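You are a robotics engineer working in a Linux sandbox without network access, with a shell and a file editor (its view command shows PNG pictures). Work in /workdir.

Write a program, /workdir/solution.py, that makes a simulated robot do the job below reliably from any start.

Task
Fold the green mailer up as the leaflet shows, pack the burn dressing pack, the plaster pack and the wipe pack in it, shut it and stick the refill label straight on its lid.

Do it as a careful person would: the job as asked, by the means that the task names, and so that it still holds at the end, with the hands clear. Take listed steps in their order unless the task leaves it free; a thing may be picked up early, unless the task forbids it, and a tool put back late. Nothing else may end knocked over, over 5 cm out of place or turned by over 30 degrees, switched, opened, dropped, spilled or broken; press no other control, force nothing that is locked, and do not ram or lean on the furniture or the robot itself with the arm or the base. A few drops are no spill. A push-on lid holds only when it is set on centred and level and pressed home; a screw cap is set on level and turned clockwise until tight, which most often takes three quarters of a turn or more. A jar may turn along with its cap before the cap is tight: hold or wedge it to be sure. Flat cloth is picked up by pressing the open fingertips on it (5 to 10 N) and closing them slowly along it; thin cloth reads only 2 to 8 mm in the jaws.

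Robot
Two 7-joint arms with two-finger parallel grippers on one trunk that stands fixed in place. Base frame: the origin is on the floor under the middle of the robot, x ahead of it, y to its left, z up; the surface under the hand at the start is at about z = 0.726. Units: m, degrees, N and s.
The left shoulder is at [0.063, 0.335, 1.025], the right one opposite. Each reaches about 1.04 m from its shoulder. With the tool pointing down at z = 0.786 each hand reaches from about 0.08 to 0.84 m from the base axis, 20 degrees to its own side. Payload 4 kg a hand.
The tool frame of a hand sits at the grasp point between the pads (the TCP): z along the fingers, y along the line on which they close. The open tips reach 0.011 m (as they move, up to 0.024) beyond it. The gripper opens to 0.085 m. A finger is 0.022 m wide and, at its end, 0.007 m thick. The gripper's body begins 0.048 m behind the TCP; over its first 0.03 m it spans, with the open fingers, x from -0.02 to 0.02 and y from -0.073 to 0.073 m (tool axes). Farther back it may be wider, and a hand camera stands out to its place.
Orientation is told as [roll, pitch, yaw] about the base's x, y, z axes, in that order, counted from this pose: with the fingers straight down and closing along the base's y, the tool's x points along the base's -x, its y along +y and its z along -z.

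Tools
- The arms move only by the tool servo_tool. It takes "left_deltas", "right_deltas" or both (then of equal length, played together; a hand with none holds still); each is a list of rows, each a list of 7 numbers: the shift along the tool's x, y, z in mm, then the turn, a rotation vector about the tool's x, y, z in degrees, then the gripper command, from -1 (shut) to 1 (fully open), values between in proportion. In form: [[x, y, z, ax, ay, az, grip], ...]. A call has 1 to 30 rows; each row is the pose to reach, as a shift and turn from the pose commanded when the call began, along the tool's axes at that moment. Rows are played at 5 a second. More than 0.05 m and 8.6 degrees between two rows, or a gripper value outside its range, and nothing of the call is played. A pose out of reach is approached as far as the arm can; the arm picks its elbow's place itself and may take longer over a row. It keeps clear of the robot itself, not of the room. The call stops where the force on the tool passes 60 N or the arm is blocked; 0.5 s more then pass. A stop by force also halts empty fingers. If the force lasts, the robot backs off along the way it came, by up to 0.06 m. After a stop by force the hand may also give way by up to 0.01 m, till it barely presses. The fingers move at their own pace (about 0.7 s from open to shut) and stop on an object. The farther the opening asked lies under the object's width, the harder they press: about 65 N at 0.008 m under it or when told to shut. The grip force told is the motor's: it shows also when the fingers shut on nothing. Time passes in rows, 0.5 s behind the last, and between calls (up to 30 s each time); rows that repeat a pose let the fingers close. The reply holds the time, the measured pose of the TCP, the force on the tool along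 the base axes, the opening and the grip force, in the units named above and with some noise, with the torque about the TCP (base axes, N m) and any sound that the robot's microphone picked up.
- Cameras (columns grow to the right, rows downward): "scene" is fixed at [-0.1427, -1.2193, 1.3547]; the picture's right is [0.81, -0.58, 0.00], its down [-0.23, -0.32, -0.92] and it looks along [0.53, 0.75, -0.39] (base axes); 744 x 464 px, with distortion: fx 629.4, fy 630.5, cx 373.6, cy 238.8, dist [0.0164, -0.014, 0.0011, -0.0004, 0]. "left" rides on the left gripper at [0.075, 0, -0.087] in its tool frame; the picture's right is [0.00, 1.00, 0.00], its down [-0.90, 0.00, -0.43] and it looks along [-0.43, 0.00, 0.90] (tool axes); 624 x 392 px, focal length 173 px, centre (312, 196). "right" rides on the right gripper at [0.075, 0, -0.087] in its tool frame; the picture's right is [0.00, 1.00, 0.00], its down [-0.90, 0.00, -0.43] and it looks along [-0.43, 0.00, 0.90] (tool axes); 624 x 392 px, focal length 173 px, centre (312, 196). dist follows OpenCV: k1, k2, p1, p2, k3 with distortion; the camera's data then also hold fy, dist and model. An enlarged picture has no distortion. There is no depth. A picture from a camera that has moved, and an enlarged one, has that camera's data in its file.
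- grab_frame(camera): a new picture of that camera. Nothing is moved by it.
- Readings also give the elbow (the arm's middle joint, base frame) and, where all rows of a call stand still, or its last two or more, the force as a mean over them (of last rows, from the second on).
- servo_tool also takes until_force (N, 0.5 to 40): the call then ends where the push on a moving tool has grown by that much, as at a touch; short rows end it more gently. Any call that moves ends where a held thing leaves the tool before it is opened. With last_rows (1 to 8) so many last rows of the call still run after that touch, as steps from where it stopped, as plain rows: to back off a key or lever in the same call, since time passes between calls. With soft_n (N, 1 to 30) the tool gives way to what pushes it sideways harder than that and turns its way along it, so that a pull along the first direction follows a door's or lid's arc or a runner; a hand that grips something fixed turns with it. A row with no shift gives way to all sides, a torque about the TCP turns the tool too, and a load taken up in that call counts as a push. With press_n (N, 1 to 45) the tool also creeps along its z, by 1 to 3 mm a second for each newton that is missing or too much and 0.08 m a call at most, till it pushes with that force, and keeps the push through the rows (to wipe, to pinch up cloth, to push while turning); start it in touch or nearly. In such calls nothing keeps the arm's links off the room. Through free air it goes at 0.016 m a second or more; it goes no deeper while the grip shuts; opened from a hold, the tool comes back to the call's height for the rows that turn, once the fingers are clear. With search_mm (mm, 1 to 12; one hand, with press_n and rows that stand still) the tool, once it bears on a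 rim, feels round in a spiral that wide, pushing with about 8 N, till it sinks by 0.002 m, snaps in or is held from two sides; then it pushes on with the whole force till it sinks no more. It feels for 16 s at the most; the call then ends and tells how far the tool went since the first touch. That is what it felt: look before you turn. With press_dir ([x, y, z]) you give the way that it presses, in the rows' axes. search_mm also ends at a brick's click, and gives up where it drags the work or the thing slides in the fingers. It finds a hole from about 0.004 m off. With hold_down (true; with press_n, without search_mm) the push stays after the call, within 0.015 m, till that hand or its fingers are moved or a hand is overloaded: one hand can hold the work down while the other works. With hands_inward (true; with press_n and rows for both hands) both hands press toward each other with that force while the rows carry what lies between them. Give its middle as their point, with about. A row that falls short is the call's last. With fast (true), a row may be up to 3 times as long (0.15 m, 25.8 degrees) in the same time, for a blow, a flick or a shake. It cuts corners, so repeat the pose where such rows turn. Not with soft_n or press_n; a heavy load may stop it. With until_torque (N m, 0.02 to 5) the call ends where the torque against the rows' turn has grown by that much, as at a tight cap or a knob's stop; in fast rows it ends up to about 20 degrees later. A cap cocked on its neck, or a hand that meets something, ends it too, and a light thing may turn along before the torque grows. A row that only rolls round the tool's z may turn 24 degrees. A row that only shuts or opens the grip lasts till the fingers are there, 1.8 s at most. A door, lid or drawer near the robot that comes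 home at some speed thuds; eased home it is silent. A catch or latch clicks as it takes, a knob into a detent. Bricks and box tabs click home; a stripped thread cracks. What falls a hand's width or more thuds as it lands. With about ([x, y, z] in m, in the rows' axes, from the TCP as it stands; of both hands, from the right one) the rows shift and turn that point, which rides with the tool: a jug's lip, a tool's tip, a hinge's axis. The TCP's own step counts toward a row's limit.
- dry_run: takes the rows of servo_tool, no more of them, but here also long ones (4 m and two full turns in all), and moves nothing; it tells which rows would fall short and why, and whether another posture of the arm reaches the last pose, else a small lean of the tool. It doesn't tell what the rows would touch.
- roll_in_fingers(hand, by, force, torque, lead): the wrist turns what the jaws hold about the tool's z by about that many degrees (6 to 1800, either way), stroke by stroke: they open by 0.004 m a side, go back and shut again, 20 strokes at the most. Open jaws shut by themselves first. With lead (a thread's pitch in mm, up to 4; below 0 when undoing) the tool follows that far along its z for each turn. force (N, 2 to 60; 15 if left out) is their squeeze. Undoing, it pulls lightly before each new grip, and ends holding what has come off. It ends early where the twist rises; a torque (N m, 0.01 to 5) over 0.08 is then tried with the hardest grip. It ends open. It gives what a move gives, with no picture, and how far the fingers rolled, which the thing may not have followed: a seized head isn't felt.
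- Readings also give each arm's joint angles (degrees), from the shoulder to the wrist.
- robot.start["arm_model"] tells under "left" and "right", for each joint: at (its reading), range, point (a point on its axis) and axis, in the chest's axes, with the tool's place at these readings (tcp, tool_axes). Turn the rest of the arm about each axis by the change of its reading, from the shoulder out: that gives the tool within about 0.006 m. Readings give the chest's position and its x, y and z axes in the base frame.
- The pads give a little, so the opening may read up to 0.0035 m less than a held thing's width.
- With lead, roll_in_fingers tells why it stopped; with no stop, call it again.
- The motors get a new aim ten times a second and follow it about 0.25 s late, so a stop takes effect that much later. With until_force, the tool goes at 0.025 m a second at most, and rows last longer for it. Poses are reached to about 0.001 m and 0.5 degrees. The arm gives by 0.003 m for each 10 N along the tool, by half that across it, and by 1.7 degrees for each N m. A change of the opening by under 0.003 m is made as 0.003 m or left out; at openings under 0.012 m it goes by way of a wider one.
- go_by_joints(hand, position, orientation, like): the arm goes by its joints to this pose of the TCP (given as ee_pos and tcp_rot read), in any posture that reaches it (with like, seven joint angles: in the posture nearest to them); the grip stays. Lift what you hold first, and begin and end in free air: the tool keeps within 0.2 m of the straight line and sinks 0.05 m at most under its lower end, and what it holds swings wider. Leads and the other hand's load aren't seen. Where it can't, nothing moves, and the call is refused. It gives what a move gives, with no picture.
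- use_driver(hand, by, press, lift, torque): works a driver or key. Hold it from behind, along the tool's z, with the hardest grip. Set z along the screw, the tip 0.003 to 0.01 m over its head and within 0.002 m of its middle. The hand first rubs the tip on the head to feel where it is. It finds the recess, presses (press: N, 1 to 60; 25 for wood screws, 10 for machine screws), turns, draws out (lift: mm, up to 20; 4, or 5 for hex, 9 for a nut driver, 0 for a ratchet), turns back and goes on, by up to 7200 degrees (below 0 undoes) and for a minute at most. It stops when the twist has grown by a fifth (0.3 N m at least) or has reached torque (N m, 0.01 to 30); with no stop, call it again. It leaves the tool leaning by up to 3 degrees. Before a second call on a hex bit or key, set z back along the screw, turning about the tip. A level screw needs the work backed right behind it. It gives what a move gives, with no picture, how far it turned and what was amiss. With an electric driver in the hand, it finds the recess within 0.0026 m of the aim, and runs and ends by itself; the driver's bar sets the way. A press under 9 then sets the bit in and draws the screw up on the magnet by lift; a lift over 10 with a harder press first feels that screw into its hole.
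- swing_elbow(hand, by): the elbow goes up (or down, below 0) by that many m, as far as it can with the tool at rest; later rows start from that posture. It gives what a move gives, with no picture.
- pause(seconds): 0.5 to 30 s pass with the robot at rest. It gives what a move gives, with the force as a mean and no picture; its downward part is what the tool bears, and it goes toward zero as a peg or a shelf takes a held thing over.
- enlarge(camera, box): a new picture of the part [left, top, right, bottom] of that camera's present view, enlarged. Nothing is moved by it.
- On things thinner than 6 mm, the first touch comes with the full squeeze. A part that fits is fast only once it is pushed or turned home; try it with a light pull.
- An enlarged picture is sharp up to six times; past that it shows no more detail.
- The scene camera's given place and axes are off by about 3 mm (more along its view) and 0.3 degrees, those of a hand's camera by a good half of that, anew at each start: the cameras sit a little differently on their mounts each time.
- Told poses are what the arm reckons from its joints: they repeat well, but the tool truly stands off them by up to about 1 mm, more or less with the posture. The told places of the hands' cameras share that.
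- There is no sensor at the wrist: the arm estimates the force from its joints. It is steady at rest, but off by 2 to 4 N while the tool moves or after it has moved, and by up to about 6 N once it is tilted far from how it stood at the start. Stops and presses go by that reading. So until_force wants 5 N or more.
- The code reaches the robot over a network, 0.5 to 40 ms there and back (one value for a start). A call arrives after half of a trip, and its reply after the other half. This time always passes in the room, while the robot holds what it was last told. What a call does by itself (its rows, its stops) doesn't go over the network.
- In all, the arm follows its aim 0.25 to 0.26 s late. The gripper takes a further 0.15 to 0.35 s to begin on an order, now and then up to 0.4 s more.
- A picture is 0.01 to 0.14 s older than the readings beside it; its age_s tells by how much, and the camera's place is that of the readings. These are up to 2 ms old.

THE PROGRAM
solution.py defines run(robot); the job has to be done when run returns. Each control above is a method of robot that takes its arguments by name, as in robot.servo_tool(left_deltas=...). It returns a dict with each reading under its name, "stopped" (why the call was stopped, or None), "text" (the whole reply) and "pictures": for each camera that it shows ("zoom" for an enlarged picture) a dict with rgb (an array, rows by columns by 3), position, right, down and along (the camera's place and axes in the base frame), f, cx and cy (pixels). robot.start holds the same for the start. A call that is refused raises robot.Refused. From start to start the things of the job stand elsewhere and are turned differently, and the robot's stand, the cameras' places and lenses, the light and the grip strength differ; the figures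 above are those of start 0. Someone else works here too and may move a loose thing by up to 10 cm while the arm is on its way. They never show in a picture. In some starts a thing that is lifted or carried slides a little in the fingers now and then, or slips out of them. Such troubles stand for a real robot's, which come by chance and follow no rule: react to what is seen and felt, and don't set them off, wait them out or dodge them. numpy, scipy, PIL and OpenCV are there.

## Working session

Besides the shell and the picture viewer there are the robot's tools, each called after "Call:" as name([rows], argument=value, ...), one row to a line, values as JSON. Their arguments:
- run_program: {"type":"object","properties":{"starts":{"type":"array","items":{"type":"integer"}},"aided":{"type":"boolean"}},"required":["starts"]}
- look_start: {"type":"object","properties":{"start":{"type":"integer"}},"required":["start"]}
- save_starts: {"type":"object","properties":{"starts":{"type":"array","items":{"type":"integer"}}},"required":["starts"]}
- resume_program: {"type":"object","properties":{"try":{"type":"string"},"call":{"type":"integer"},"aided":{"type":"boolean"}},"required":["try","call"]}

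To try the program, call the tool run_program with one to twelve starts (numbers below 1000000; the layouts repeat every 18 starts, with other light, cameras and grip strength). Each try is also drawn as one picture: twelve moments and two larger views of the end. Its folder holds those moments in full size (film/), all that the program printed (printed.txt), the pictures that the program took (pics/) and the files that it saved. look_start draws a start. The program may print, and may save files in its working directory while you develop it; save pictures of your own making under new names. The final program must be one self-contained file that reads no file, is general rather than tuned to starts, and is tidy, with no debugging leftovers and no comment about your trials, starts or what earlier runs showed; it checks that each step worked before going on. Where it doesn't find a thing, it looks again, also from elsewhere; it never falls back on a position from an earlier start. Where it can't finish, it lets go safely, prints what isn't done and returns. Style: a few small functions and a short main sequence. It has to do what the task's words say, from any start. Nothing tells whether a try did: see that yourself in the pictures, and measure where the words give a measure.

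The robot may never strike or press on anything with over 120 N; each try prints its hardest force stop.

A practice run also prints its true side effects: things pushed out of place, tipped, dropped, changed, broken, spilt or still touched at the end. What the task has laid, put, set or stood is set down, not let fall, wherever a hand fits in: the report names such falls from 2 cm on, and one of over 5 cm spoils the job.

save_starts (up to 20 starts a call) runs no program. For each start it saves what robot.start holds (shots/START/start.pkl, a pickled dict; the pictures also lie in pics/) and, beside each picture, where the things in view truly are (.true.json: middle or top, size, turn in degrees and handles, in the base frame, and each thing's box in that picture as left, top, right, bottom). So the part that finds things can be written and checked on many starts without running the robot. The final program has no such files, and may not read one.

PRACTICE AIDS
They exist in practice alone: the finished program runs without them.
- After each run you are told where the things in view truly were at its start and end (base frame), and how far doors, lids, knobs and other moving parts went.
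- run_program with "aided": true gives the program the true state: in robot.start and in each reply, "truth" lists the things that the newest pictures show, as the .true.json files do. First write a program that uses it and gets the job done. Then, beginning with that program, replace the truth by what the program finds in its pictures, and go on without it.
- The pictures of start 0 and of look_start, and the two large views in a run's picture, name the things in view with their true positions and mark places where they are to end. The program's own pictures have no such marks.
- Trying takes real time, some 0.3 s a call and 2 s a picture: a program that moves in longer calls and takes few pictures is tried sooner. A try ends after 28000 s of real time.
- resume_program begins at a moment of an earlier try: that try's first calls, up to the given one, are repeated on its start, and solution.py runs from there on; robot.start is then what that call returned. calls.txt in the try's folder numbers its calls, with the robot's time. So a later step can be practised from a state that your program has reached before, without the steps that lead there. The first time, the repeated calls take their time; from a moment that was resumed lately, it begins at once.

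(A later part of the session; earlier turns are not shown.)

```bash
cd /workdir && wc -l src/*.py && cat dev/sum.sh
```

```text
  199 src/a_model.py
  219 src/b_motion.py
  202 src/c_vision.py
  165 src/d_slide.py
  248 src/e_fold.py
   88 src/f_packs.py
  113 src/g_lid.py
  114 src/h_label.py
   42 src/z_main.py
 1390 total
#!/bin/bash
# sum.sh RUN : troubles and end state per start
for d in /workdir/runs/$(printf %03d $1)_*; do echo "${d##*_} grip $(grep -m1 -o 'g0.0/[0-9]*' $d/log.txt | cut -d/ -f2) $(grep -c . $d/calls.txt) calls $(grep LABEL $d/log.txt | tail -1 | tr -s ' ') $(grep -c crack $d/log.txt | sed 's/^0$//; s/^[1-9].*/CRACK/')"; grep -B3 '^!!\|Error' $d/log.txt | awk '/^[0-9]+ /{n=$1} /^!!|Error/{print "    ",n,substr($0,14,110)}'; done
```

Call:
run_program(starts=[112,113,114,115,116,117,118,119,120,121,122,127], aided=false)

```text
start 112: the program ran to its end; ended at 975 s after 439 calls; force stops 0; side effects: none; picture: runs/086_start112/film.png
truly, at the start (base frame, m): green mailer middle [0.589, -0.164, 0.727], turned -32.0 degrees; burn dressing pack middle [0.578, -0.557, 0.738], turned -73.0 degrees; green mailer inside top [0.591, -0.161, 0.729], turned -32.0 degrees; plaster pack middle [0.498, -0.581, 0.738], turned -75.0 degrees; wipe pack middle [0.659, -0.531, 0.738], turned -71.0 degrees; refill label middle [0.577, 0.225, 0.801], turned -115.0 degrees; green mailer left inner wall middle [0.412, -0.054, 0.727], turned to -0.0 degrees (shut 90.0, open 0.0); refill tray middle [0.578, -0.557, 0.733], turned -73.0 degrees; green mailer left wall top middle [0.444, -0.074, 0.727], turned to -0.0 degrees (shut 90.0, open 0.0); green mailer left outer wall middle [0.476, -0.094, 0.727], turned to -0.0 degrees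 (shut 90.0, open 0.0); green mailer left back ear middle [0.535, -0.019, 0.727], turned to 0.0 degrees (shut 90.0, open 0.0); green mailer left front ear middle [0.435, -0.18, 0.727], turned to -0.0 degrees (shut 90.0, open 0.0); green mailer right front ear middle [0.642, -0.31, 0.727], turned to -0.0 degrees (shut 90.0, open 0.0); green mailer left lid wing middle [0.594, 0.057, 0.727], turned to 0.0 degrees (shut 90.0, open 0.0); green mailer front wall middle [0.538, -0.246, 0.727], turned to 0.0 degrees (shut 90.0, open 0.0); green mailer back wall middle [0.64, -0.083, 0.727], turned to -0.0 degrees (shut 90.0, open 0.0)
truly, at the end (base frame, m): refill label middle [0.633, -0.06, 0.796], turned -92.0 degrees; green mailer lid middle [0.633, -0.038, 0.794], turned to 91.5 degrees (shut 90.0, open 0.0); green mailer right wall top middle [0.63, -0.133, 0.796], turned to 92.0 degrees (shut 90.0, open 0.0); green mailer left wall top middle [0.634, 0.058, 0.796], turned to 89.6 degrees (shut 90.0, open 0.0); green mailer front wall middle [0.57, -0.036, 0.762], turned to 89.4 degrees (shut 90.0, open 0.0); green mailer tuck flap middle [0.573, -0.036, 0.761], turned to 88.1 degrees (shut 90.0, open 0.0); green mailer right lid wing middle [0.632, -0.125, 0.768], turned to 89.1 degrees (shut 90.0, open 0.0); green mailer right inner wall middle [0.63, -0.129, 0.762], turned to 87.4 degrees (shut 90.0, open 0.0); green mailer back wall middle [0.693, -0.039, 0.762], turned to 90.7 degrees (shut 90.0, open 0.0); green mailer right outer wall middle [0.63, -0.136, 0.762], turned to 89.6 degrees (shut 90.0, open 0.0); green mailer left lid wing middle [0.635, 0.05, 0.768], turned to 89.1 degrees (shut 90.0, open 0.0); green mailer left inner wall middle [0.634, 0.054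, 0.762], turned to 89.8 degrees (shut 90.0, open 0.0); green mailer left outer wall middle [0.634, 0.061, 0.762], turned to 89.6 degrees (shut 90.0, open 0.0); label feeder middle [0.61, 0.21, 0.763], turned -115.0 degrees; mailer leaflet middle [1.007, -0.176, 0.858], turned -94.0 degrees
truly, parts that move: green mailer left inner wall turns from 90 (shut) to 0 (open) degrees: -0 at the start, -0.1 to 107.5 on the way, 89.8 at the end; green mailer left wall top turns from 90 (shut) to 0 (open) degrees: -0 at the start, -0 to 99.1 on the way, 89.6 at the end; green mailer left outer wall turns from 90 (shut) to 0 (open) degrees: -0 at the start, -0 to 90.4 on the way, 89.6 at the end; green mailer left back ear turns from 90 (shut) to 0 (open) degrees: 0 at the start, -10.4 to 122.2 on the way, 89.7 at the end; green mailer left front ear turns from 90 (shut) to 0 (open) degrees: -0 at the start, -7.7 to 172 on the way, 89.9 at the end; green mailer right front ear turns from 90 (shut) to 0 (open) degrees: -0 at the start, -7.7 to 171.4 on the way, 89.9 at the end; green mailer left lid wing turns from 90 (shut) to 0 (open) degrees: 0 at the start, 0 to 89.7 on the way, 89.1 at the end; green mailer front wall turns from 90 (shut) to 0 (open) degrees: 0 at the start, 0 to 138.7 on the way, 89.4 at the end

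start 113: the program ran to its end; ended at 987 s after 438 calls; force stops 0; side effects: none; picture: runs/086_start113/film.png
truly, at the start (base frame, m): green mailer middle [0.598, 0.013, 0.727], turned -53.0 degrees; burn dressing pack middle [0.643, -0.429, 0.737], turned 110.0 degrees; green mailer inside top [0.601, 0.015, 0.728], turned -53.0 degrees; plaster pack middle [0.721, -0.401, 0.737], turned 108.0 degrees; wipe pack middle [0.563, -0.458, 0.737], turned 112.0 degrees; refill label middle [0.471, 0.314, 0.8], turned -77.0 degrees; green mailer left outer wall middle [0.518, 0.119, 0.727], turned to 0.0 degrees (shut 90.0, open 0.0); green mailer left wall top middle [0.496, 0.15, 0.727], turned to 0.0 degrees (shut 90.0, open 0.0); green mailer left inner wall middle [0.473, 0.179, 0.727], turned to 0.0 degrees (shut 90.0, open 0.0); green mailer left back ear middle [0.6, 0.168, 0.727], turned to 0.0 degrees (shut 90.0, open 0.0); green mailer left front ear middle [0.449, 0.054, 0.727], turned to -0.0 degrees (shut 90.0, open 0.0); label feeder middle [0.507, 0.322, 0.763], turned -77.0 degrees; refill tray middle [0.643, -0.429, 0.732], turned 110.0 degrees; green mailer back wall middle [0.675, 0.07, 0.727], turned to -0.0 degrees (shut 90.0, open 0.0); green mailer left lid wing middle [0.683, 0.217, 0.727], turned to 0.0 degrees (shut 90.0, open 0.0); green mailer front wall middle [0.521, -0.045, 0.727], turned to 0.0 degrees (shut 90.0, open 0.0)
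truly, at the end (base frame, m): refill label middle [0.631, -0.063, 0.795], turned -89.0 degrees; green mailer lid middle [0.63, -0.044, 0.793], turned to 91.5 degrees (shut 90.0, open 0.0); green mailer right wall top middle [0.629, -0.139, 0.796], turned to 82.4 degrees (shut 90.0, open 0.0); green mailer left wall top middle [0.63, 0.051, 0.796], turned to 90.1 degrees (shut 90.0, open 0.0); green mailer front wall middle [0.568, -0.044, 0.761], turned to 89.4 degrees (shut 90.0, open 0.0); green mailer tuck flap middle [0.571, -0.044, 0.76], turned to 88.1 degrees (shut 90.0, open 0.0); green mailer right lid wing middle [0.631, -0.131, 0.768], turned to 89.2 degrees (shut 90.0, open 0.0); green mailer back wall middle [0.691, -0.044, 0.761], turned to 90.7 degrees (shut 90.0, open 0.0); green mailer left lid wing middle [0.631, 0.043, 0.768], turned to 89.1 degrees (shut 90.0, open 0.0); green mailer right inner wall middle [0.629, -0.135, 0.763], turned to 97.0 degrees (shut 90.0, open 0.0); green mailer right outer wall middle [0.629, -0.142, 0.761], turned to 89.7 degrees (shut 90.0, open 0.0); green mailer left inner wall middle [0.63, 0.047, 0.762], turned to 89.3 degrees (shut 90.0, open 0.0); green mailer left outer wall middle [0.63, 0.055, 0.761], turned to 89.6 degrees (shut 90.0, open 0.0); label feeder middle [0.507, 0.322, 0.763], turned -77.0 degrees; mailer leaflet middle [1.007, 0.035, 0.858], turned -85.0 degrees; refill tray middle [0.643, -0.429, 0.732], turned 110.0 degrees
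truly, parts that move: green mailer left outer wall turns from 90 (shut) to 0 (open) degrees: 0 at the start, -0.4 to 90.4 on the way, 89.6 at the end; green mailer left wall top turns from 90 (shut) to 0 (open) degrees: 0 at the start, 0 to 99 on the way, 90.1 at the end; green mailer left inner wall turns from 90 (shut) to 0 (open) degrees: 0 at the start, 0 to 108.9 on the way, 89.3 at the end; green mailer left back ear turns from 90 (shut) to 0 (open) degrees: 0 at the start, -13.2 to 123.5 on the way, 89.6 at the end; green mailer left front ear turns from 90 (shut) to 0 (open) degrees: -0 at the start, -10.2 to 171.5 on the way, 89.8 at the end; green mailer back wall turns from 90 (shut) to 0 (open) degrees: -0 at the start, -0 to 147.7 on the way, 90.7 at the end; green mailer left lid wing turns from 90 (shut) to 0 (open) degrees: 0 at the start, 0 to 89.2 on the way, 89.1 at the end; green mailer front wall turns from 90 (shut) to 0 (open) degrees: 0 at the start, 0 to 139.8 on the way, 89.4 at the end

start 114: the program ran to its end; ended at 950 s after 433 calls; force stops 0; side effects: none; picture: runs/086_start114/film.png
truly, at the start (base frame, m): green mailer middle [0.567, 0.004, 0.727], turned -95.0 degrees; burn dressing pack middle [0.612, -0.397, 0.738], turned -113.0 degrees; green mailer inside top [0.571, 0.003, 0.729], turned -95.0 degrees; plaster pack middle [0.536, -0.365, 0.738], turned -115.0 degrees; wipe pack middle [0.691, -0.429, 0.738], turned -111.0 degrees; refill label middle [0.54, 0.365, 0.801], turned -94.0 degrees; green mailer right inner wall middle [0.548, -0.204, 0.727], turned to 0.0 degrees (shut 90.0, open 0.0); green mailer right wall top middle [0.551, -0.167, 0.727], turned to 0.0 degrees (shut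 90.0, open 0.0); green mailer right front ear middle [0.461, -0.11, 0.727], turned to -0.0 degrees (shut 90.0, open 0.0); green mailer right outer wall middle [0.555, -0.129, 0.727], turned to 0.0 degrees (shut 90.0, open 0.0); green mailer left front ear middle [0.483, 0.134, 0.727], turned to -0.0 degrees (shut 90.0, open 0.0); green mailer front wall middle [0.471, 0.012, 0.727], turned to 0.0 degrees (shut 90.0, open 0.0); refill tray middle [0.612, -0.397, 0.733], turned -113.0 degrees; green mailer left outer wall middle [0.578, 0.136, 0.727], turned to 0.0 degrees (shut 90.0, open 0.0); green mailer left wall top middle [0.582, 0.174, 0.727], turned to 0.0 degrees (shut 90.0, open 0.0); green mailer right back ear middle [0.65, -0.127, 0.727], turned to 0.0 degrees (shut 90.0, open 0.0)
truly, at the end (base frame, m): refill label middle [0.632, -0.06, 0.796], turned -91.0 degrees; green mailer lid middle [0.633, -0.04, 0.794], turned to 91.5 degrees (shut 90.0, open 0.0); green mailer right wall top middle [0.632, -0.135, 0.796], turned to 90.7 degrees (shut 90.0, open 0.0); green mailer left wall top middle [0.633, 0.055, 0.796], turned to 90.0 degrees (shut 90.0, open 0.0); green mailer front wall middle [0.571, -0.04, 0.762], turned to 89.4 degrees (shut 90.0, open 0.0); green mailer tuck flap middle [0.574, -0.04, 0.761], turned to 88.1 degrees (shut 90.0, open 0.0); green mailer right lid wing middle [0.633, -0.128, 0.768], turned to 89.1 degrees (shut 90.0, open 0.0); green mailer right inner wall middle [0.632, -0.132, 0.762], turned to 88.7 degrees (shut 90.0, open 0.0); green mailer back wall middle [0.694, -0.041, 0.762], turned to 90.7 degrees (shut 90.0, open 0.0); green mailer right outer wall middle [0.632, -0.139, 0.762], turned to 89.6 degrees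 (shut 90.0, open 0.0); green mailer left lid wing middle [0.635, 0.047, 0.768], turned to 89.1 degrees (shut 90.0, open 0.0); green mailer left inner wall middle [0.633, 0.051, 0.762], turned to 89.4 degrees (shut 90.0, open 0.0); green mailer left outer wall middle [0.634, 0.058, 0.762], turned to 89.6 degrees (shut 90.0, open 0.0); label feeder middle [0.577, 0.362, 0.763], turned -94.0 degrees; refill tray middle [0.612, -0.397, 0.733], turned -113.0 degrees; mailer leaflet middle [1.018, -0.042, 0.859], turned -91.0 degrees
truly, parts that move: green mailer right inner wall turns from 90 (shut) to 0 (open) degrees: 0 at the start, 0 to 100.8 on the way, 88.7 at the end; green mailer right wall top turns from 90 (shut) to 0 (open) degrees: 0 at the start, 0 to 98.7 on the way, 90.7 at the end; green mailer right front ear turns from 90 (shut) to 0 (open) degrees: -0 at the start, -9.8 to 172 on the way, 89.7 at the end; green mailer right outer wall turns from 90 (shut) to 0 (open) degrees: 0 at the start, -0.3 to 90.5 on the way, 89.6 at the end; green mailer left front ear turns from 90 (shut) to 0 (open) degrees: -0 at the start, -9.8 to 172 on the way, 89.9 at the end; green mailer front wall turns from 90 (shut) to 0 (open) degrees: 0 at the start, 0 to 139.7 on the way, 89.4 at the end; green mailer left outer wall turns from 90 (shut) to 0 (open) degrees: 0 at the start, 0 to 90.4 on the way, 89.6 at the end; green mailer left wall top turns from 90 (shut) to 0 (open) degrees: 0 at the start, 0 to 98.2 on the way, 90 at the end

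start 115: the program ran to its end; ended at 966 s after 464 calls; force stops 0; side effects: none; picture: runs/086_start115/film.png
truly, at the start (base frame, m): green mailer middle [0.558, 0.082, 0.723], turned -71.0 degrees; burn dressing pack middle [0.772, -0.388, 0.734], turned 172.0 degrees; green mailer inside top [0.562, 0.083, 0.725], turned -71.0 degrees; plaster pack middle [0.783, -0.306, 0.734], turned 170.0 degrees; wipe pack middle [0.761, -0.473, 0.734], turned 174.0 degrees; refill label middle [0.602, 0.397, 0.797], turned -109.0 degrees; green mailer left outer wall middle [0.516, 0.208, 0.723], turned to 0.0 degrees (shut 90.0, open 0.0); green mailer left front ear middle [0.429, 0.168, 0.723], turned to -0.0 degrees (shut 90.0, open 0.0); green mailer left wall top middle [0.504, 0.244, 0.723], turned to 0.0 degrees (shut 90.0, open 0.0); green mailer front wall middle [0.468, 0.051, 0.723], turned to 0.0 degrees (shut 90.0, open 0.0); green mailer left back ear middle [0.609, 0.229, 0.723], turned to 0.0 degrees (shut 90.0, open 0.0); green mailer left inner wall middle [0.492, 0.279, 0.723], turned to 0.0 degrees (shut 90.0, open 0.0); green mailer back wall middle [0.649, 0.113, 0.723], turned to -0.0 degrees (shut 90.0, open 0.0); green mailer right inner wall middle [0.625, -0.115, 0.723], turned to 0.0 degrees (shut 90.0, open 0.0); green mailer left lid wing middle [0.703, 0.25, 0.723], turned to 0.0 degrees (shut 90.0, open 0.0); green mailer right outer wall middle [0.601, -0.044, 0.723], turned to 0.0 degrees (shut 90.0, open 0.0)
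truly, at the end (base frame, m): refill label middle [0.634, -0.062, 0.792], turned -91.0 degrees; green mailer lid middle [0.631, -0.043, 0.79], turned to 91.5 degrees (shut 90.0, open 0.0); green mailer right wall top middle [0.63, -0.138, 0.792], turned to 90.3 degrees (shut 90.0, open 0.0); green mailer left wall top middle [0.63, 0.052, 0.792], turned to 90.7 degrees (shut 90.0, open 0.0); green mailer front wall middle [0.568, -0.043, 0.757], turned to 89.4 degrees (shut 90.0, open 0.0); green mailer tuck flap middle [0.571, -0.043, 0.756], turned to 88.1 degrees (shut 90.0, open 0.0); green mailer right lid wing middle [0.631, -0.13, 0.764], turned to 89.1 degrees (shut 90.0, open 0.0); green mailer right inner wall middle [0.63, -0.134, 0.758], turned to 89.1 degrees (shut 90.0, open 0.0); green mailer back wall middle [0.691, -0.043, 0.758], turned to 90.7 degrees (shut 90.0, open 0.0); green mailer left lid wing middle [0.631, 0.045, 0.764], turned to 89.1 degrees (shut 90.0, open 0.0); green mailer right outer wall middle [0.63, -0.141, 0.758], turned to 89.6 degrees (shut 90.0, open 0.0); green mailer left inner wall middle [0.63, 0.049, 0.758], turned to 88.7 degrees (shut 90.0, open 0.0); green mailer left outer wall middle [0.63, 0.056, 0.758], turned to 89.6 degrees (shut 90.0, open 0.0); label feeder middle [0.637, 0.385, 0.759], turned -109.0 degrees; refill tray middle [0.772, -0.388, 0.729], turned 172.0 degrees
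truly, parts that move: green mailer left outer wall turns from 90 (shut) to 0 (open) degrees: 0 at the start, 0 to 90.4 on the way, 89.6 at the end; green mailer left front ear turns from 90 (shut) to 0 (open) degrees: -0 at the start, -8 to 172 on the way, 89.9 at the end; green mailer left wall top turns from 90 (shut) to 0 (open) degrees: 0 at the start, -0.3 to 98.7 on the way, 90.7 at the end; green mailer front wall turns from 90 (shut) to 0 (open) degrees: 0 at the start, 0 to 138.8 on the way, 89.4 at the end; green mailer left back ear turns from 90 (shut) to 0 (open) degrees: 0 at the start, -14.6 to 120.8 on the way, 89.6 at the end; green mailer left inner wall turns from 90 (shut) to 0 (open) degrees: 0 at the start, -0.6 to 102 on the way, 88.7 at the end; green mailer back wall turns from 90 (shut) to 0 (open) degrees: -0 at the start, -0.6 to 148.6 on the way, 90.7 at the end; green mailer right inner wall turns from 90 (shut) to 0 (open) degrees: 0 at the start, 0 to 101.3 on the way, 89.1 at the end
Trying to pack the wipe pack: the jaws missed the pack.

start 116: the program ran to its end; ended at 926 s after 428 calls; force stops 0; side effects: none; picture: runs/086_start116/film.png
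truly, at the start (base frame, m): green mailer middle [0.581, 0.034, 0.737], turned -69.0 degrees; burn dressing pack middle [0.607, -0.409, 0.747], turned -14.0 degrees; green mailer inside top [0.585, 0.035, 0.738], turned -69.0 degrees; plaster pack middle [0.587, -0.489, 0.747], turned -16.0 degrees; wipe pack middle [0.627, -0.326, 0.747], turned -12.0 degrees; refill label middle [0.615, 0.386, 0.81], turned -83.0 degrees; refill tray middle [0.607, -0.409, 0.742], turned -14.0 degrees; green mailer left outer wall middle [0.534, 0.158, 0.737], turned to 0.0 degrees (shut 90.0, open 0.0); green mailer left front ear middle [0.449, 0.115, 0.737], turned to -0.0 degrees (shut 90.0, open 0.0); green mailer front wall middle [0.491, 0.0, 0.737], turned to 0.0 degrees (shut 90.0, open 0.0); green mailer left wall top middle [0.521, 0.194, 0.737], turned to 0.0 degrees (shut 90.0, open 0.0); green mailer left back ear middle [0.626, 0.182, 0.737], turned to 0.0 degrees (shut 90.0, open 0.0); green mailer back wall middle [0.671, 0.068, 0.737], turned to -0.0 degrees (shut 90.0, open 0.0); green mailer left inner wall middle [0.508, 0.229, 0.737], turned to 0.0 degrees (shut 90.0, open 0.0); green mailer right inner wall middle [0.654, -0.161, 0.737], turned to 0.0 degrees (shut 90.0, open 0.0); green mailer right front ear middle [0.536, -0.114, 0.737], turned to -0.0 degrees (shut 90.0, open 0.0)
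truly, at the end (base frame, m): refill label middle [0.631, -0.061, 0.805], turned -91.0 degrees; green mailer lid middle [0.632, -0.043, 0.803], turned to 91.5 degrees (shut 90.0, open 0.0); green mailer right wall top middle [0.632, -0.138, 0.806], turned to 88.4 degrees (shut 90.0, open 0.0); green mailer left wall top middle [0.631, 0.052, 0.806], turned to 89.3 degrees (shut 90.0, open 0.0); green mailer front wall middle [0.57, -0.043, 0.771], turned to 89.4 degrees (shut 90.0, open 0.0); green mailer tuck flap middle [0.573, -0.043, 0.77], turned to 88.1 degrees (shut 90.0, open 0.0); green mailer right lid wing middle [0.633, -0.13, 0.778], turned to 89.1 degrees (shut 90.0, open 0.0); green mailer back wall middle [0.693, -0.043, 0.771], turned to 90.7 degrees (shut 90.0, open 0.0); green mailer right inner wall middle [0.632, -0.134, 0.772], turned to 91.0 degrees (shut 90.0, open 0.0); green mailer left lid wing middle [0.632, 0.044, 0.778], turned to 89.1 degrees (shut 90.0, open 0.0); green mailer right outer wall middle [0.632, -0.142, 0.772], turned to 89.6 degrees (shut 90.0, open 0.0); green mailer left inner wall middle [0.631, 0.048, 0.772], turned to 90.2 degrees (shut 90.0, open 0.0); green mailer left outer wall middle [0.631, 0.056, 0.772], turned to 89.6 degrees (shut 90.0, open 0.0); label feeder middle [0.652, 0.391, 0.773], turned -83.0 degrees; refill tray middle [0.607, -0.409, 0.742], turned -14.0 degrees
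truly, parts that move: green mailer left outer wall turns from 90 (shut) to 0 (open) degrees: 0 at the start, -0.3 to 90.4 on the way, 89.6 at the end; green mailer left front ear turns from 90 (shut) to 0 (open) degrees: -0 at the start, -9.9 to 172 on the way, 90 at the end; green mailer front wall turns from 90 (shut) to 0 (open) degrees: 0 at the start, 0 to 139.8 on the way, 89.4 at the end; green mailer left wall top turns from 90 (shut) to 0 (open) degrees: 0 at the start, 0 to 99.3 on the way, 89.3 at the end; green mailer left back ear turns from 90 (shut) to 0 (open) degrees: 0 at the start, -16.4 to 122.6 on the way, 89.6 at the end; green mailer back wall turns from 90 (shut) to 0 (open) degrees: -0 at the start, -0 to 149.2 on the way, 90.7 at the end; green mailer left inner wall turns from 90 (shut) to 0 (open) degrees: 0 at the start, 0 to 114.2 on the way, 90.2 at the end; green mailer right inner wall turns from 90 (shut) to 0 (open) degrees: 0 at the start, 0 to 113.5 on the way, 91 at the end

start 117: the program ran to its end; ended at 983 s after 444 calls; force stops 0; side effects: none; picture: runs/086_start117/film.png
truly, at the start (base frame, m): green mailer middle [0.557, -0.024, 0.738], turned -107.0 degrees; burn dressing pack middle [0.566, -0.413, 0.749], turned -85.0 degrees; green mailer inside top [0.561, -0.025, 0.74], turned -107.0 degrees; plaster pack middle [0.483, -0.42, 0.749], turned -87.0 degrees; wipe pack middle [0.65, -0.406, 0.749], turned -83.0 degrees; refill label middle [0.522, 0.288, 0.812], turned -80.0 degrees; green mailer left front ear middle [0.502, 0.12, 0.738], turned to -0.0 degrees (shut 90.0, open 0.0); green mailer left outer wall middle [0.596, 0.103, 0.738], turned to 0.0 degrees (shut 90.0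, open 0.0); green mailer left wall top middle [0.606, 0.14, 0.738], turned to 0.0 degrees (shut 90.0, open 0.0); green mailer front wall middle [0.466, 0.003, 0.738], turned to 0.0 degrees (shut 90.0, open 0.0); green mailer left inner wall middle [0.617, 0.175, 0.738], turned to 0.0 degrees (shut 90.0, open 0.0); green mailer left back ear middle [0.683, 0.066, 0.738], turned to 0.0 degrees (shut 90.0, open 0.0); label feeder middle [0.558, 0.294, 0.774], turned -80.0 degrees; green mailer back wall middle [0.65, -0.052, 0.738], turned to -0.0 degrees (shut 90.0, open 0.0); green mailer right front ear middle [0.432, -0.115, 0.738], turned to -0.0 degrees (shut 90.0, open 0.0); green mailer right inner wall middle [0.498, -0.224, 0.738], turned to 0.0 degrees (shut 90.0, open 0.0)
truly, at the end (base frame, m): refill label middle [0.628, -0.065, 0.807], turned -90.0 degrees; green mailer lid middle [0.627, -0.044, 0.805], turned to 91.5 degrees (shut 90.0, open 0.0); green mailer right wall top middle [0.627, -0.139, 0.807], turned to 90.5 degrees (shut 90.0, open 0.0); green mailer left wall top middle [0.627, 0.051, 0.808], turned to 90.2 degrees (shut 90.0, open 0.0); green mailer front wall middle [0.565, -0.044, 0.773], turned to 89.4 degrees (shut 90.0, open 0.0); green mailer tuck flap middle [0.568, -0.044, 0.772], turned to 88.1 degrees (shut 90.0, open 0.0); green mailer right lid wing middle [0.628, -0.132, 0.779], turned to 89.1 degrees (shut 90.0, open 0.0); green mailer back wall middle [0.688, -0.044, 0.773], turned to 90.7 degrees (shut 90.0, open 0.0); green mailer right inner wall middle [0.627, -0.136, 0.773], turned to 88.9 degrees (shut 90.0, open 0.0); green mailer left lid wing middle [0.628, 0.043, 0.779], turned to 89.1 degrees (shut 90.0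, open 0.0); green mailer right outer wall middle [0.627, -0.143, 0.773], turned to 89.6 degrees (shut 90.0, open 0.0); green mailer left inner wall middle [0.627, 0.047, 0.773], turned to 89.2 degrees (shut 90.0, open 0.0); green mailer left outer wall middle [0.627, 0.054, 0.773], turned to 89.6 degrees (shut 90.0, open 0.0); label feeder middle [0.558, 0.294, 0.774], turned -80.0 degrees; mailer leaflet middle [1.016, -0.035, 0.87], turned -89.0 degrees; refill tray middle [0.566, -0.413, 0.744], turned -85.0 degrees
truly, parts that move: green mailer left front ear turns from 90 (shut) to 0 (open) degrees: -0 at the start, -14 to 172 on the way, 89.8 at the end; green mailer left outer wall turns from 90 (shut) to 0 (open) degrees: 0 at the start, -0.8 to 90.4 on the way, 89.6 at the end; green mailer left wall top turns from 90 (shut) to 0 (open) degrees: 0 at the start, 0 to 99.2 on the way, 90.2 at the end; green mailer front wall turns from 90 (shut) to 0 (open) degrees: 0 at the start, 0 to 141.7 on the way, 89.4 at the end; green mailer left inner wall turns from 90 (shut) to 0 (open) degrees: 0 at the start, 0 to 101.9 on the way, 89.2 at the end; green mailer left back ear turns from 90 (shut) to 0 (open) degrees: 0 at the start, -14.5 to 123.2 on the way, 89.6 at the end; green mailer back wall turns from 90 (shut) to 0 (open) degrees: -0 at the start, -0.2 to 148.5 on the way, 90.7 at the end; green mailer right front ear turns from 90 (shut) to 0 (open) degrees: -0 at the start, -14 to 172 on the way, 89.8 at the end

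start 118: the program ran to its end; ended at 977 s after 428 calls; force stops 0; side effects: none; picture: runs/086_start118/film.png
truly, at the start (base frame, m): green mailer middle [0.582, -0.061, 0.723], turned -82.0 degrees; burn dressing pack middle [0.589, -0.516, 0.734], turned 109.0 degrees; green mailer inside top [0.586, -0.06, 0.725], turned -82.0 degrees; plaster pack middle [0.668, -0.489, 0.734], turned 107.0 degrees; wipe pack middle [0.509, -0.543, 0.734], turned 111.0 degrees; refill label middle [0.614, 0.28, 0.797], turned -115.0 degrees; refill tray middle [0.589, -0.516, 0.729], turned 109.0 degrees; green mailer left outer wall middle [0.563, 0.071, 0.723], turned to 0.0 degrees (shut 90.0, open 0.0); green mailer left wall top middle [0.557, 0.108, 0.723], turned to 0.0 degrees (shut 90.0, open 0.0); green mailer left front ear middle [0.471, 0.047, 0.723], turned to -0.0 degrees (shut 90.0, open 0.0); green mailer left inner wall middle [0.552, 0.145, 0.723], turned to 0.0 degrees (shut 90.0, open 0.0); green mailer left back ear middle [0.658, 0.074, 0.723], turned to 0.0 degrees (shut 90.0, open 0.0); green mailer right inner wall middle [0.612, -0.267, 0.723], turned to 0.0 degrees (shut 90.0, open 0.0); green mailer front wall middle [0.487, -0.075, 0.723], turned to 0.0 degrees (shut 90.0, open 0.0); label feeder middle [0.647, 0.264, 0.759], turned -115.0 degrees; green mailer back wall middle [0.677, -0.047, 0.723], turned to -0.0 degrees (shut 90.0, open 0.0)
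truly, at the end (base frame, m): refill label middle [0.632, -0.06, 0.792], turned -92.0 degrees; green mailer lid middle [0.633, -0.04, 0.79], turned to 91.5 degrees (shut 90.0, open 0.0); green mailer right wall top middle [0.629, -0.135, 0.793], turned to 88.1 degrees (shut 90.0, open 0.0); green mailer left wall top middle [0.635, 0.055, 0.793], turned to 88.0 degrees (shut 90.0, open 0.0); green mailer front wall middle [0.57, -0.038, 0.758], turned to 89.4 degrees (shut 90.0, open 0.0); green mailer tuck flap middle [0.574, -0.038, 0.757], turned to 88.1 degrees (shut 90.0, open 0.0); green mailer right lid wing middle [0.631, -0.128, 0.764], turned to 89.1 degrees (shut 90.0, open 0.0); green mailer right inner wall middle [0.629, -0.131, 0.759], turned to 91.3 degrees (shut 90.0, open 0.0); green mailer back wall middle [0.693, -0.042, 0.758], turned to 90.7 degrees (shut 90.0, open 0.0); green mailer right outer wall middle [0.629, -0.139, 0.758], turned to 89.6 degrees (shut 90.0, open 0.0); green mailer left lid wing middle [0.636, 0.047, 0.764], turned to 89.1 degrees (shut 90.0, open 0.0); green mailer left inner wall middle [0.635, 0.051, 0.759], turned to 91.4 degrees (shut 90.0, open 0.0); green mailer left outer wall middle [0.635, 0.058, 0.758], turned to 89.6 degrees (shut 90.0, open 0.0); label feeder middle [0.647, 0.264, 0.759], turned -115.0 degrees; mailer leaflet middle [1.02, -0.067, 0.855], turned -92.0 degrees
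truly, parts that move: green mailer left outer wall turns from 90 (shut) to 0 (open) degrees: 0 at the start, -0.1 to 90.4 on the way, 89.6 at the end; green mailer left wall top turns from 90 (shut) to 0 (open) degrees: 0 at the start, 0 to 99.3 on the way, 88 at the end; green mailer left front ear turns from 90 (shut) to 0 (open) degrees: -0 at the start, -4.3 to 172 on the way, 90 at the end; green mailer left inner wall turns from 90 (shut) to 0 (open) degrees: 0 at the start, 0 to 113.5 on the way, 91.4 at the end; green mailer left back ear turns from 90 (shut) to 0 (open) degrees: 0 at the start, -12.4 to 119.1 on the way, 89.8 at the end; green mailer right inner wall turns from 90 (shut) to 0 (open) degrees: 0 at the start, -0.3 to 114.4 on the way, 91.3 at the end; green mailer front wall turns from 90 (shut) to 0 (open) degrees: 0 at the start, 0 to 136.9 on the way, 89.4 at the end; green mailer back wall turns from 90 (shut) to 0 (open) degrees: -0 at the start, -0.7 to 148.5 on the way, 90.7 at the end

start 119: the program ran to its end; ended at 971 s after 428 calls; force stops 0; side effects: none; picture: runs/086_start119/film.png
truly, at the start (base frame, m): green mailer middle [0.584, -0.021, 0.723], turned -121.0 degrees; burn dressing pack middle [0.5, -0.445, 0.734], turned 167.0 degrees; green mailer inside top [0.587, -0.023, 0.725], turned -121.0 degrees; plaster pack middle [0.52, -0.364, 0.734], turned 165.0 degrees; wipe pack middle [0.481, -0.528, 0.734], turned 169.0 degrees; refill label middle [0.593, 0.35, 0.797], turned -111.0 degrees; green mailer front wall middle [0.501, 0.027, 0.723], turned to 0.0 degrees (shut 90.0, open 0.0); green mailer right front ear middle [0.44, -0.079, 0.723], turned to -0.0 degrees (shut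 90.0, open 0.0); green mailer left front ear middle [0.565, 0.132, 0.723], turned to -0.0 degrees (shut 90.0, open 0.0); green mailer right outer wall middle [0.516, -0.136, 0.723], turned to 0.0 degrees (shut 90.0, open 0.0); green mailer left outer wall middle [0.652, 0.093, 0.723], turned to 0.0 degrees (shut 90.0, open 0.0); green mailer right wall top middle [0.497, -0.168, 0.723], turned to 0.0 degrees (shut 90.0, open 0.0); green mailer back wall middle [0.667, -0.07, 0.723], turned to -0.0 degrees (shut 90.0, open 0.0); green mailer left wall top middle [0.671, 0.126, 0.723], turned to 0.0 degrees (shut 90.0, open 0.0); green mailer right inner wall middle [0.478, -0.2, 0.723], turned to 0.0 degrees (shut 90.0, open 0.0); refill tray middle [0.5, -0.445, 0.729], turned 167.0 degrees
truly, at the end (base frame, m): refill label middle [0.63, -0.062, 0.792], turned -91.0 degrees; green mailer lid middle [0.629, -0.043, 0.79], turned to 91.5 degrees (shut 90.0, open 0.0); green mailer right wall top middle [0.629, -0.139, 0.792], turned to 87.9 degrees (shut 90.0, open 0.0); green mailer left wall top middle [0.628, 0.052, 0.792], turned to 90.2 degrees (shut 90.0, open 0.0); green mailer front wall middle [0.567, -0.044, 0.757], turned to 89.4 degrees (shut 90.0, open 0.0); green mailer tuck flap middle [0.57, -0.044, 0.756], turned to 88.1 degrees (shut 90.0, open 0.0); green mailer right lid wing middle [0.63, -0.131, 0.764], turned to 89.1 degrees (shut 90.0, open 0.0); green mailer back wall middle [0.69, -0.043, 0.758], turned to 90.7 degrees (shut 90.0, open 0.0); green mailer right inner wall middle [0.629, -0.135, 0.758], turned to 91.5 degrees (shut 90.0, open 0.0); green mailer left lid wing middle [0.629, 0.044, 0.764], turned to 89.1 degrees (shut 90.0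, open 0.0); green mailer right outer wall middle [0.629, -0.142, 0.758], turned to 89.6 degrees (shut 90.0, open 0.0); green mailer left inner wall middle [0.628, 0.048, 0.758], turned to 89.2 degrees (shut 90.0, open 0.0); green mailer left outer wall middle [0.628, 0.055, 0.758], turned to 89.6 degrees (shut 90.0, open 0.0); label feeder middle [0.628, 0.337, 0.759], turned -111.0 degrees; mailer leaflet middle [1.027, -0.046, 0.854], turned -92.0 degrees
truly, parts that move: green mailer front wall turns from 90 (shut) to 0 (open) degrees: 0 at the start, 0 to 141.4 on the way, 89.4 at the end; green mailer right front ear turns from 90 (shut) to 0 (open) degrees: -0 at the start, -13.3 to 171.3 on the way, 89.5 at the end; green mailer left front ear turns from 90 (shut) to 0 (open) degrees: -0 at the start, -13.3 to 172 on the way, 89.7 at the end; green mailer right outer wall turns from 90 (shut) to 0 (open) degrees: 0 at the start, -1.4 to 90.4 on the way, 89.6 at the end; green mailer left outer wall turns from 90 (shut) to 0 (open) degrees: 0 at the start, 0 to 90.4 on the way, 89.6 at the end; green mailer right wall top turns from 90 (shut) to 0 (open) degrees: 0 at the start, 0 to 91.5 on the way, 87.9 at the end; green mailer back wall turns from 90 (shut) to 0 (open) degrees: -0 at the start, -0.4 to 149.4 on the way, 90.7 at the end; green mailer left wall top turns from 90 (shut) to 0 (open) degrees: 0 at the start, -0.1 to 99.5 on the way, 90.2 at the end

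start 120: the program ran to its end; ended at 928 s after 429 calls; force stops 0; side effects: none; picture: runs/086_start120/film.png
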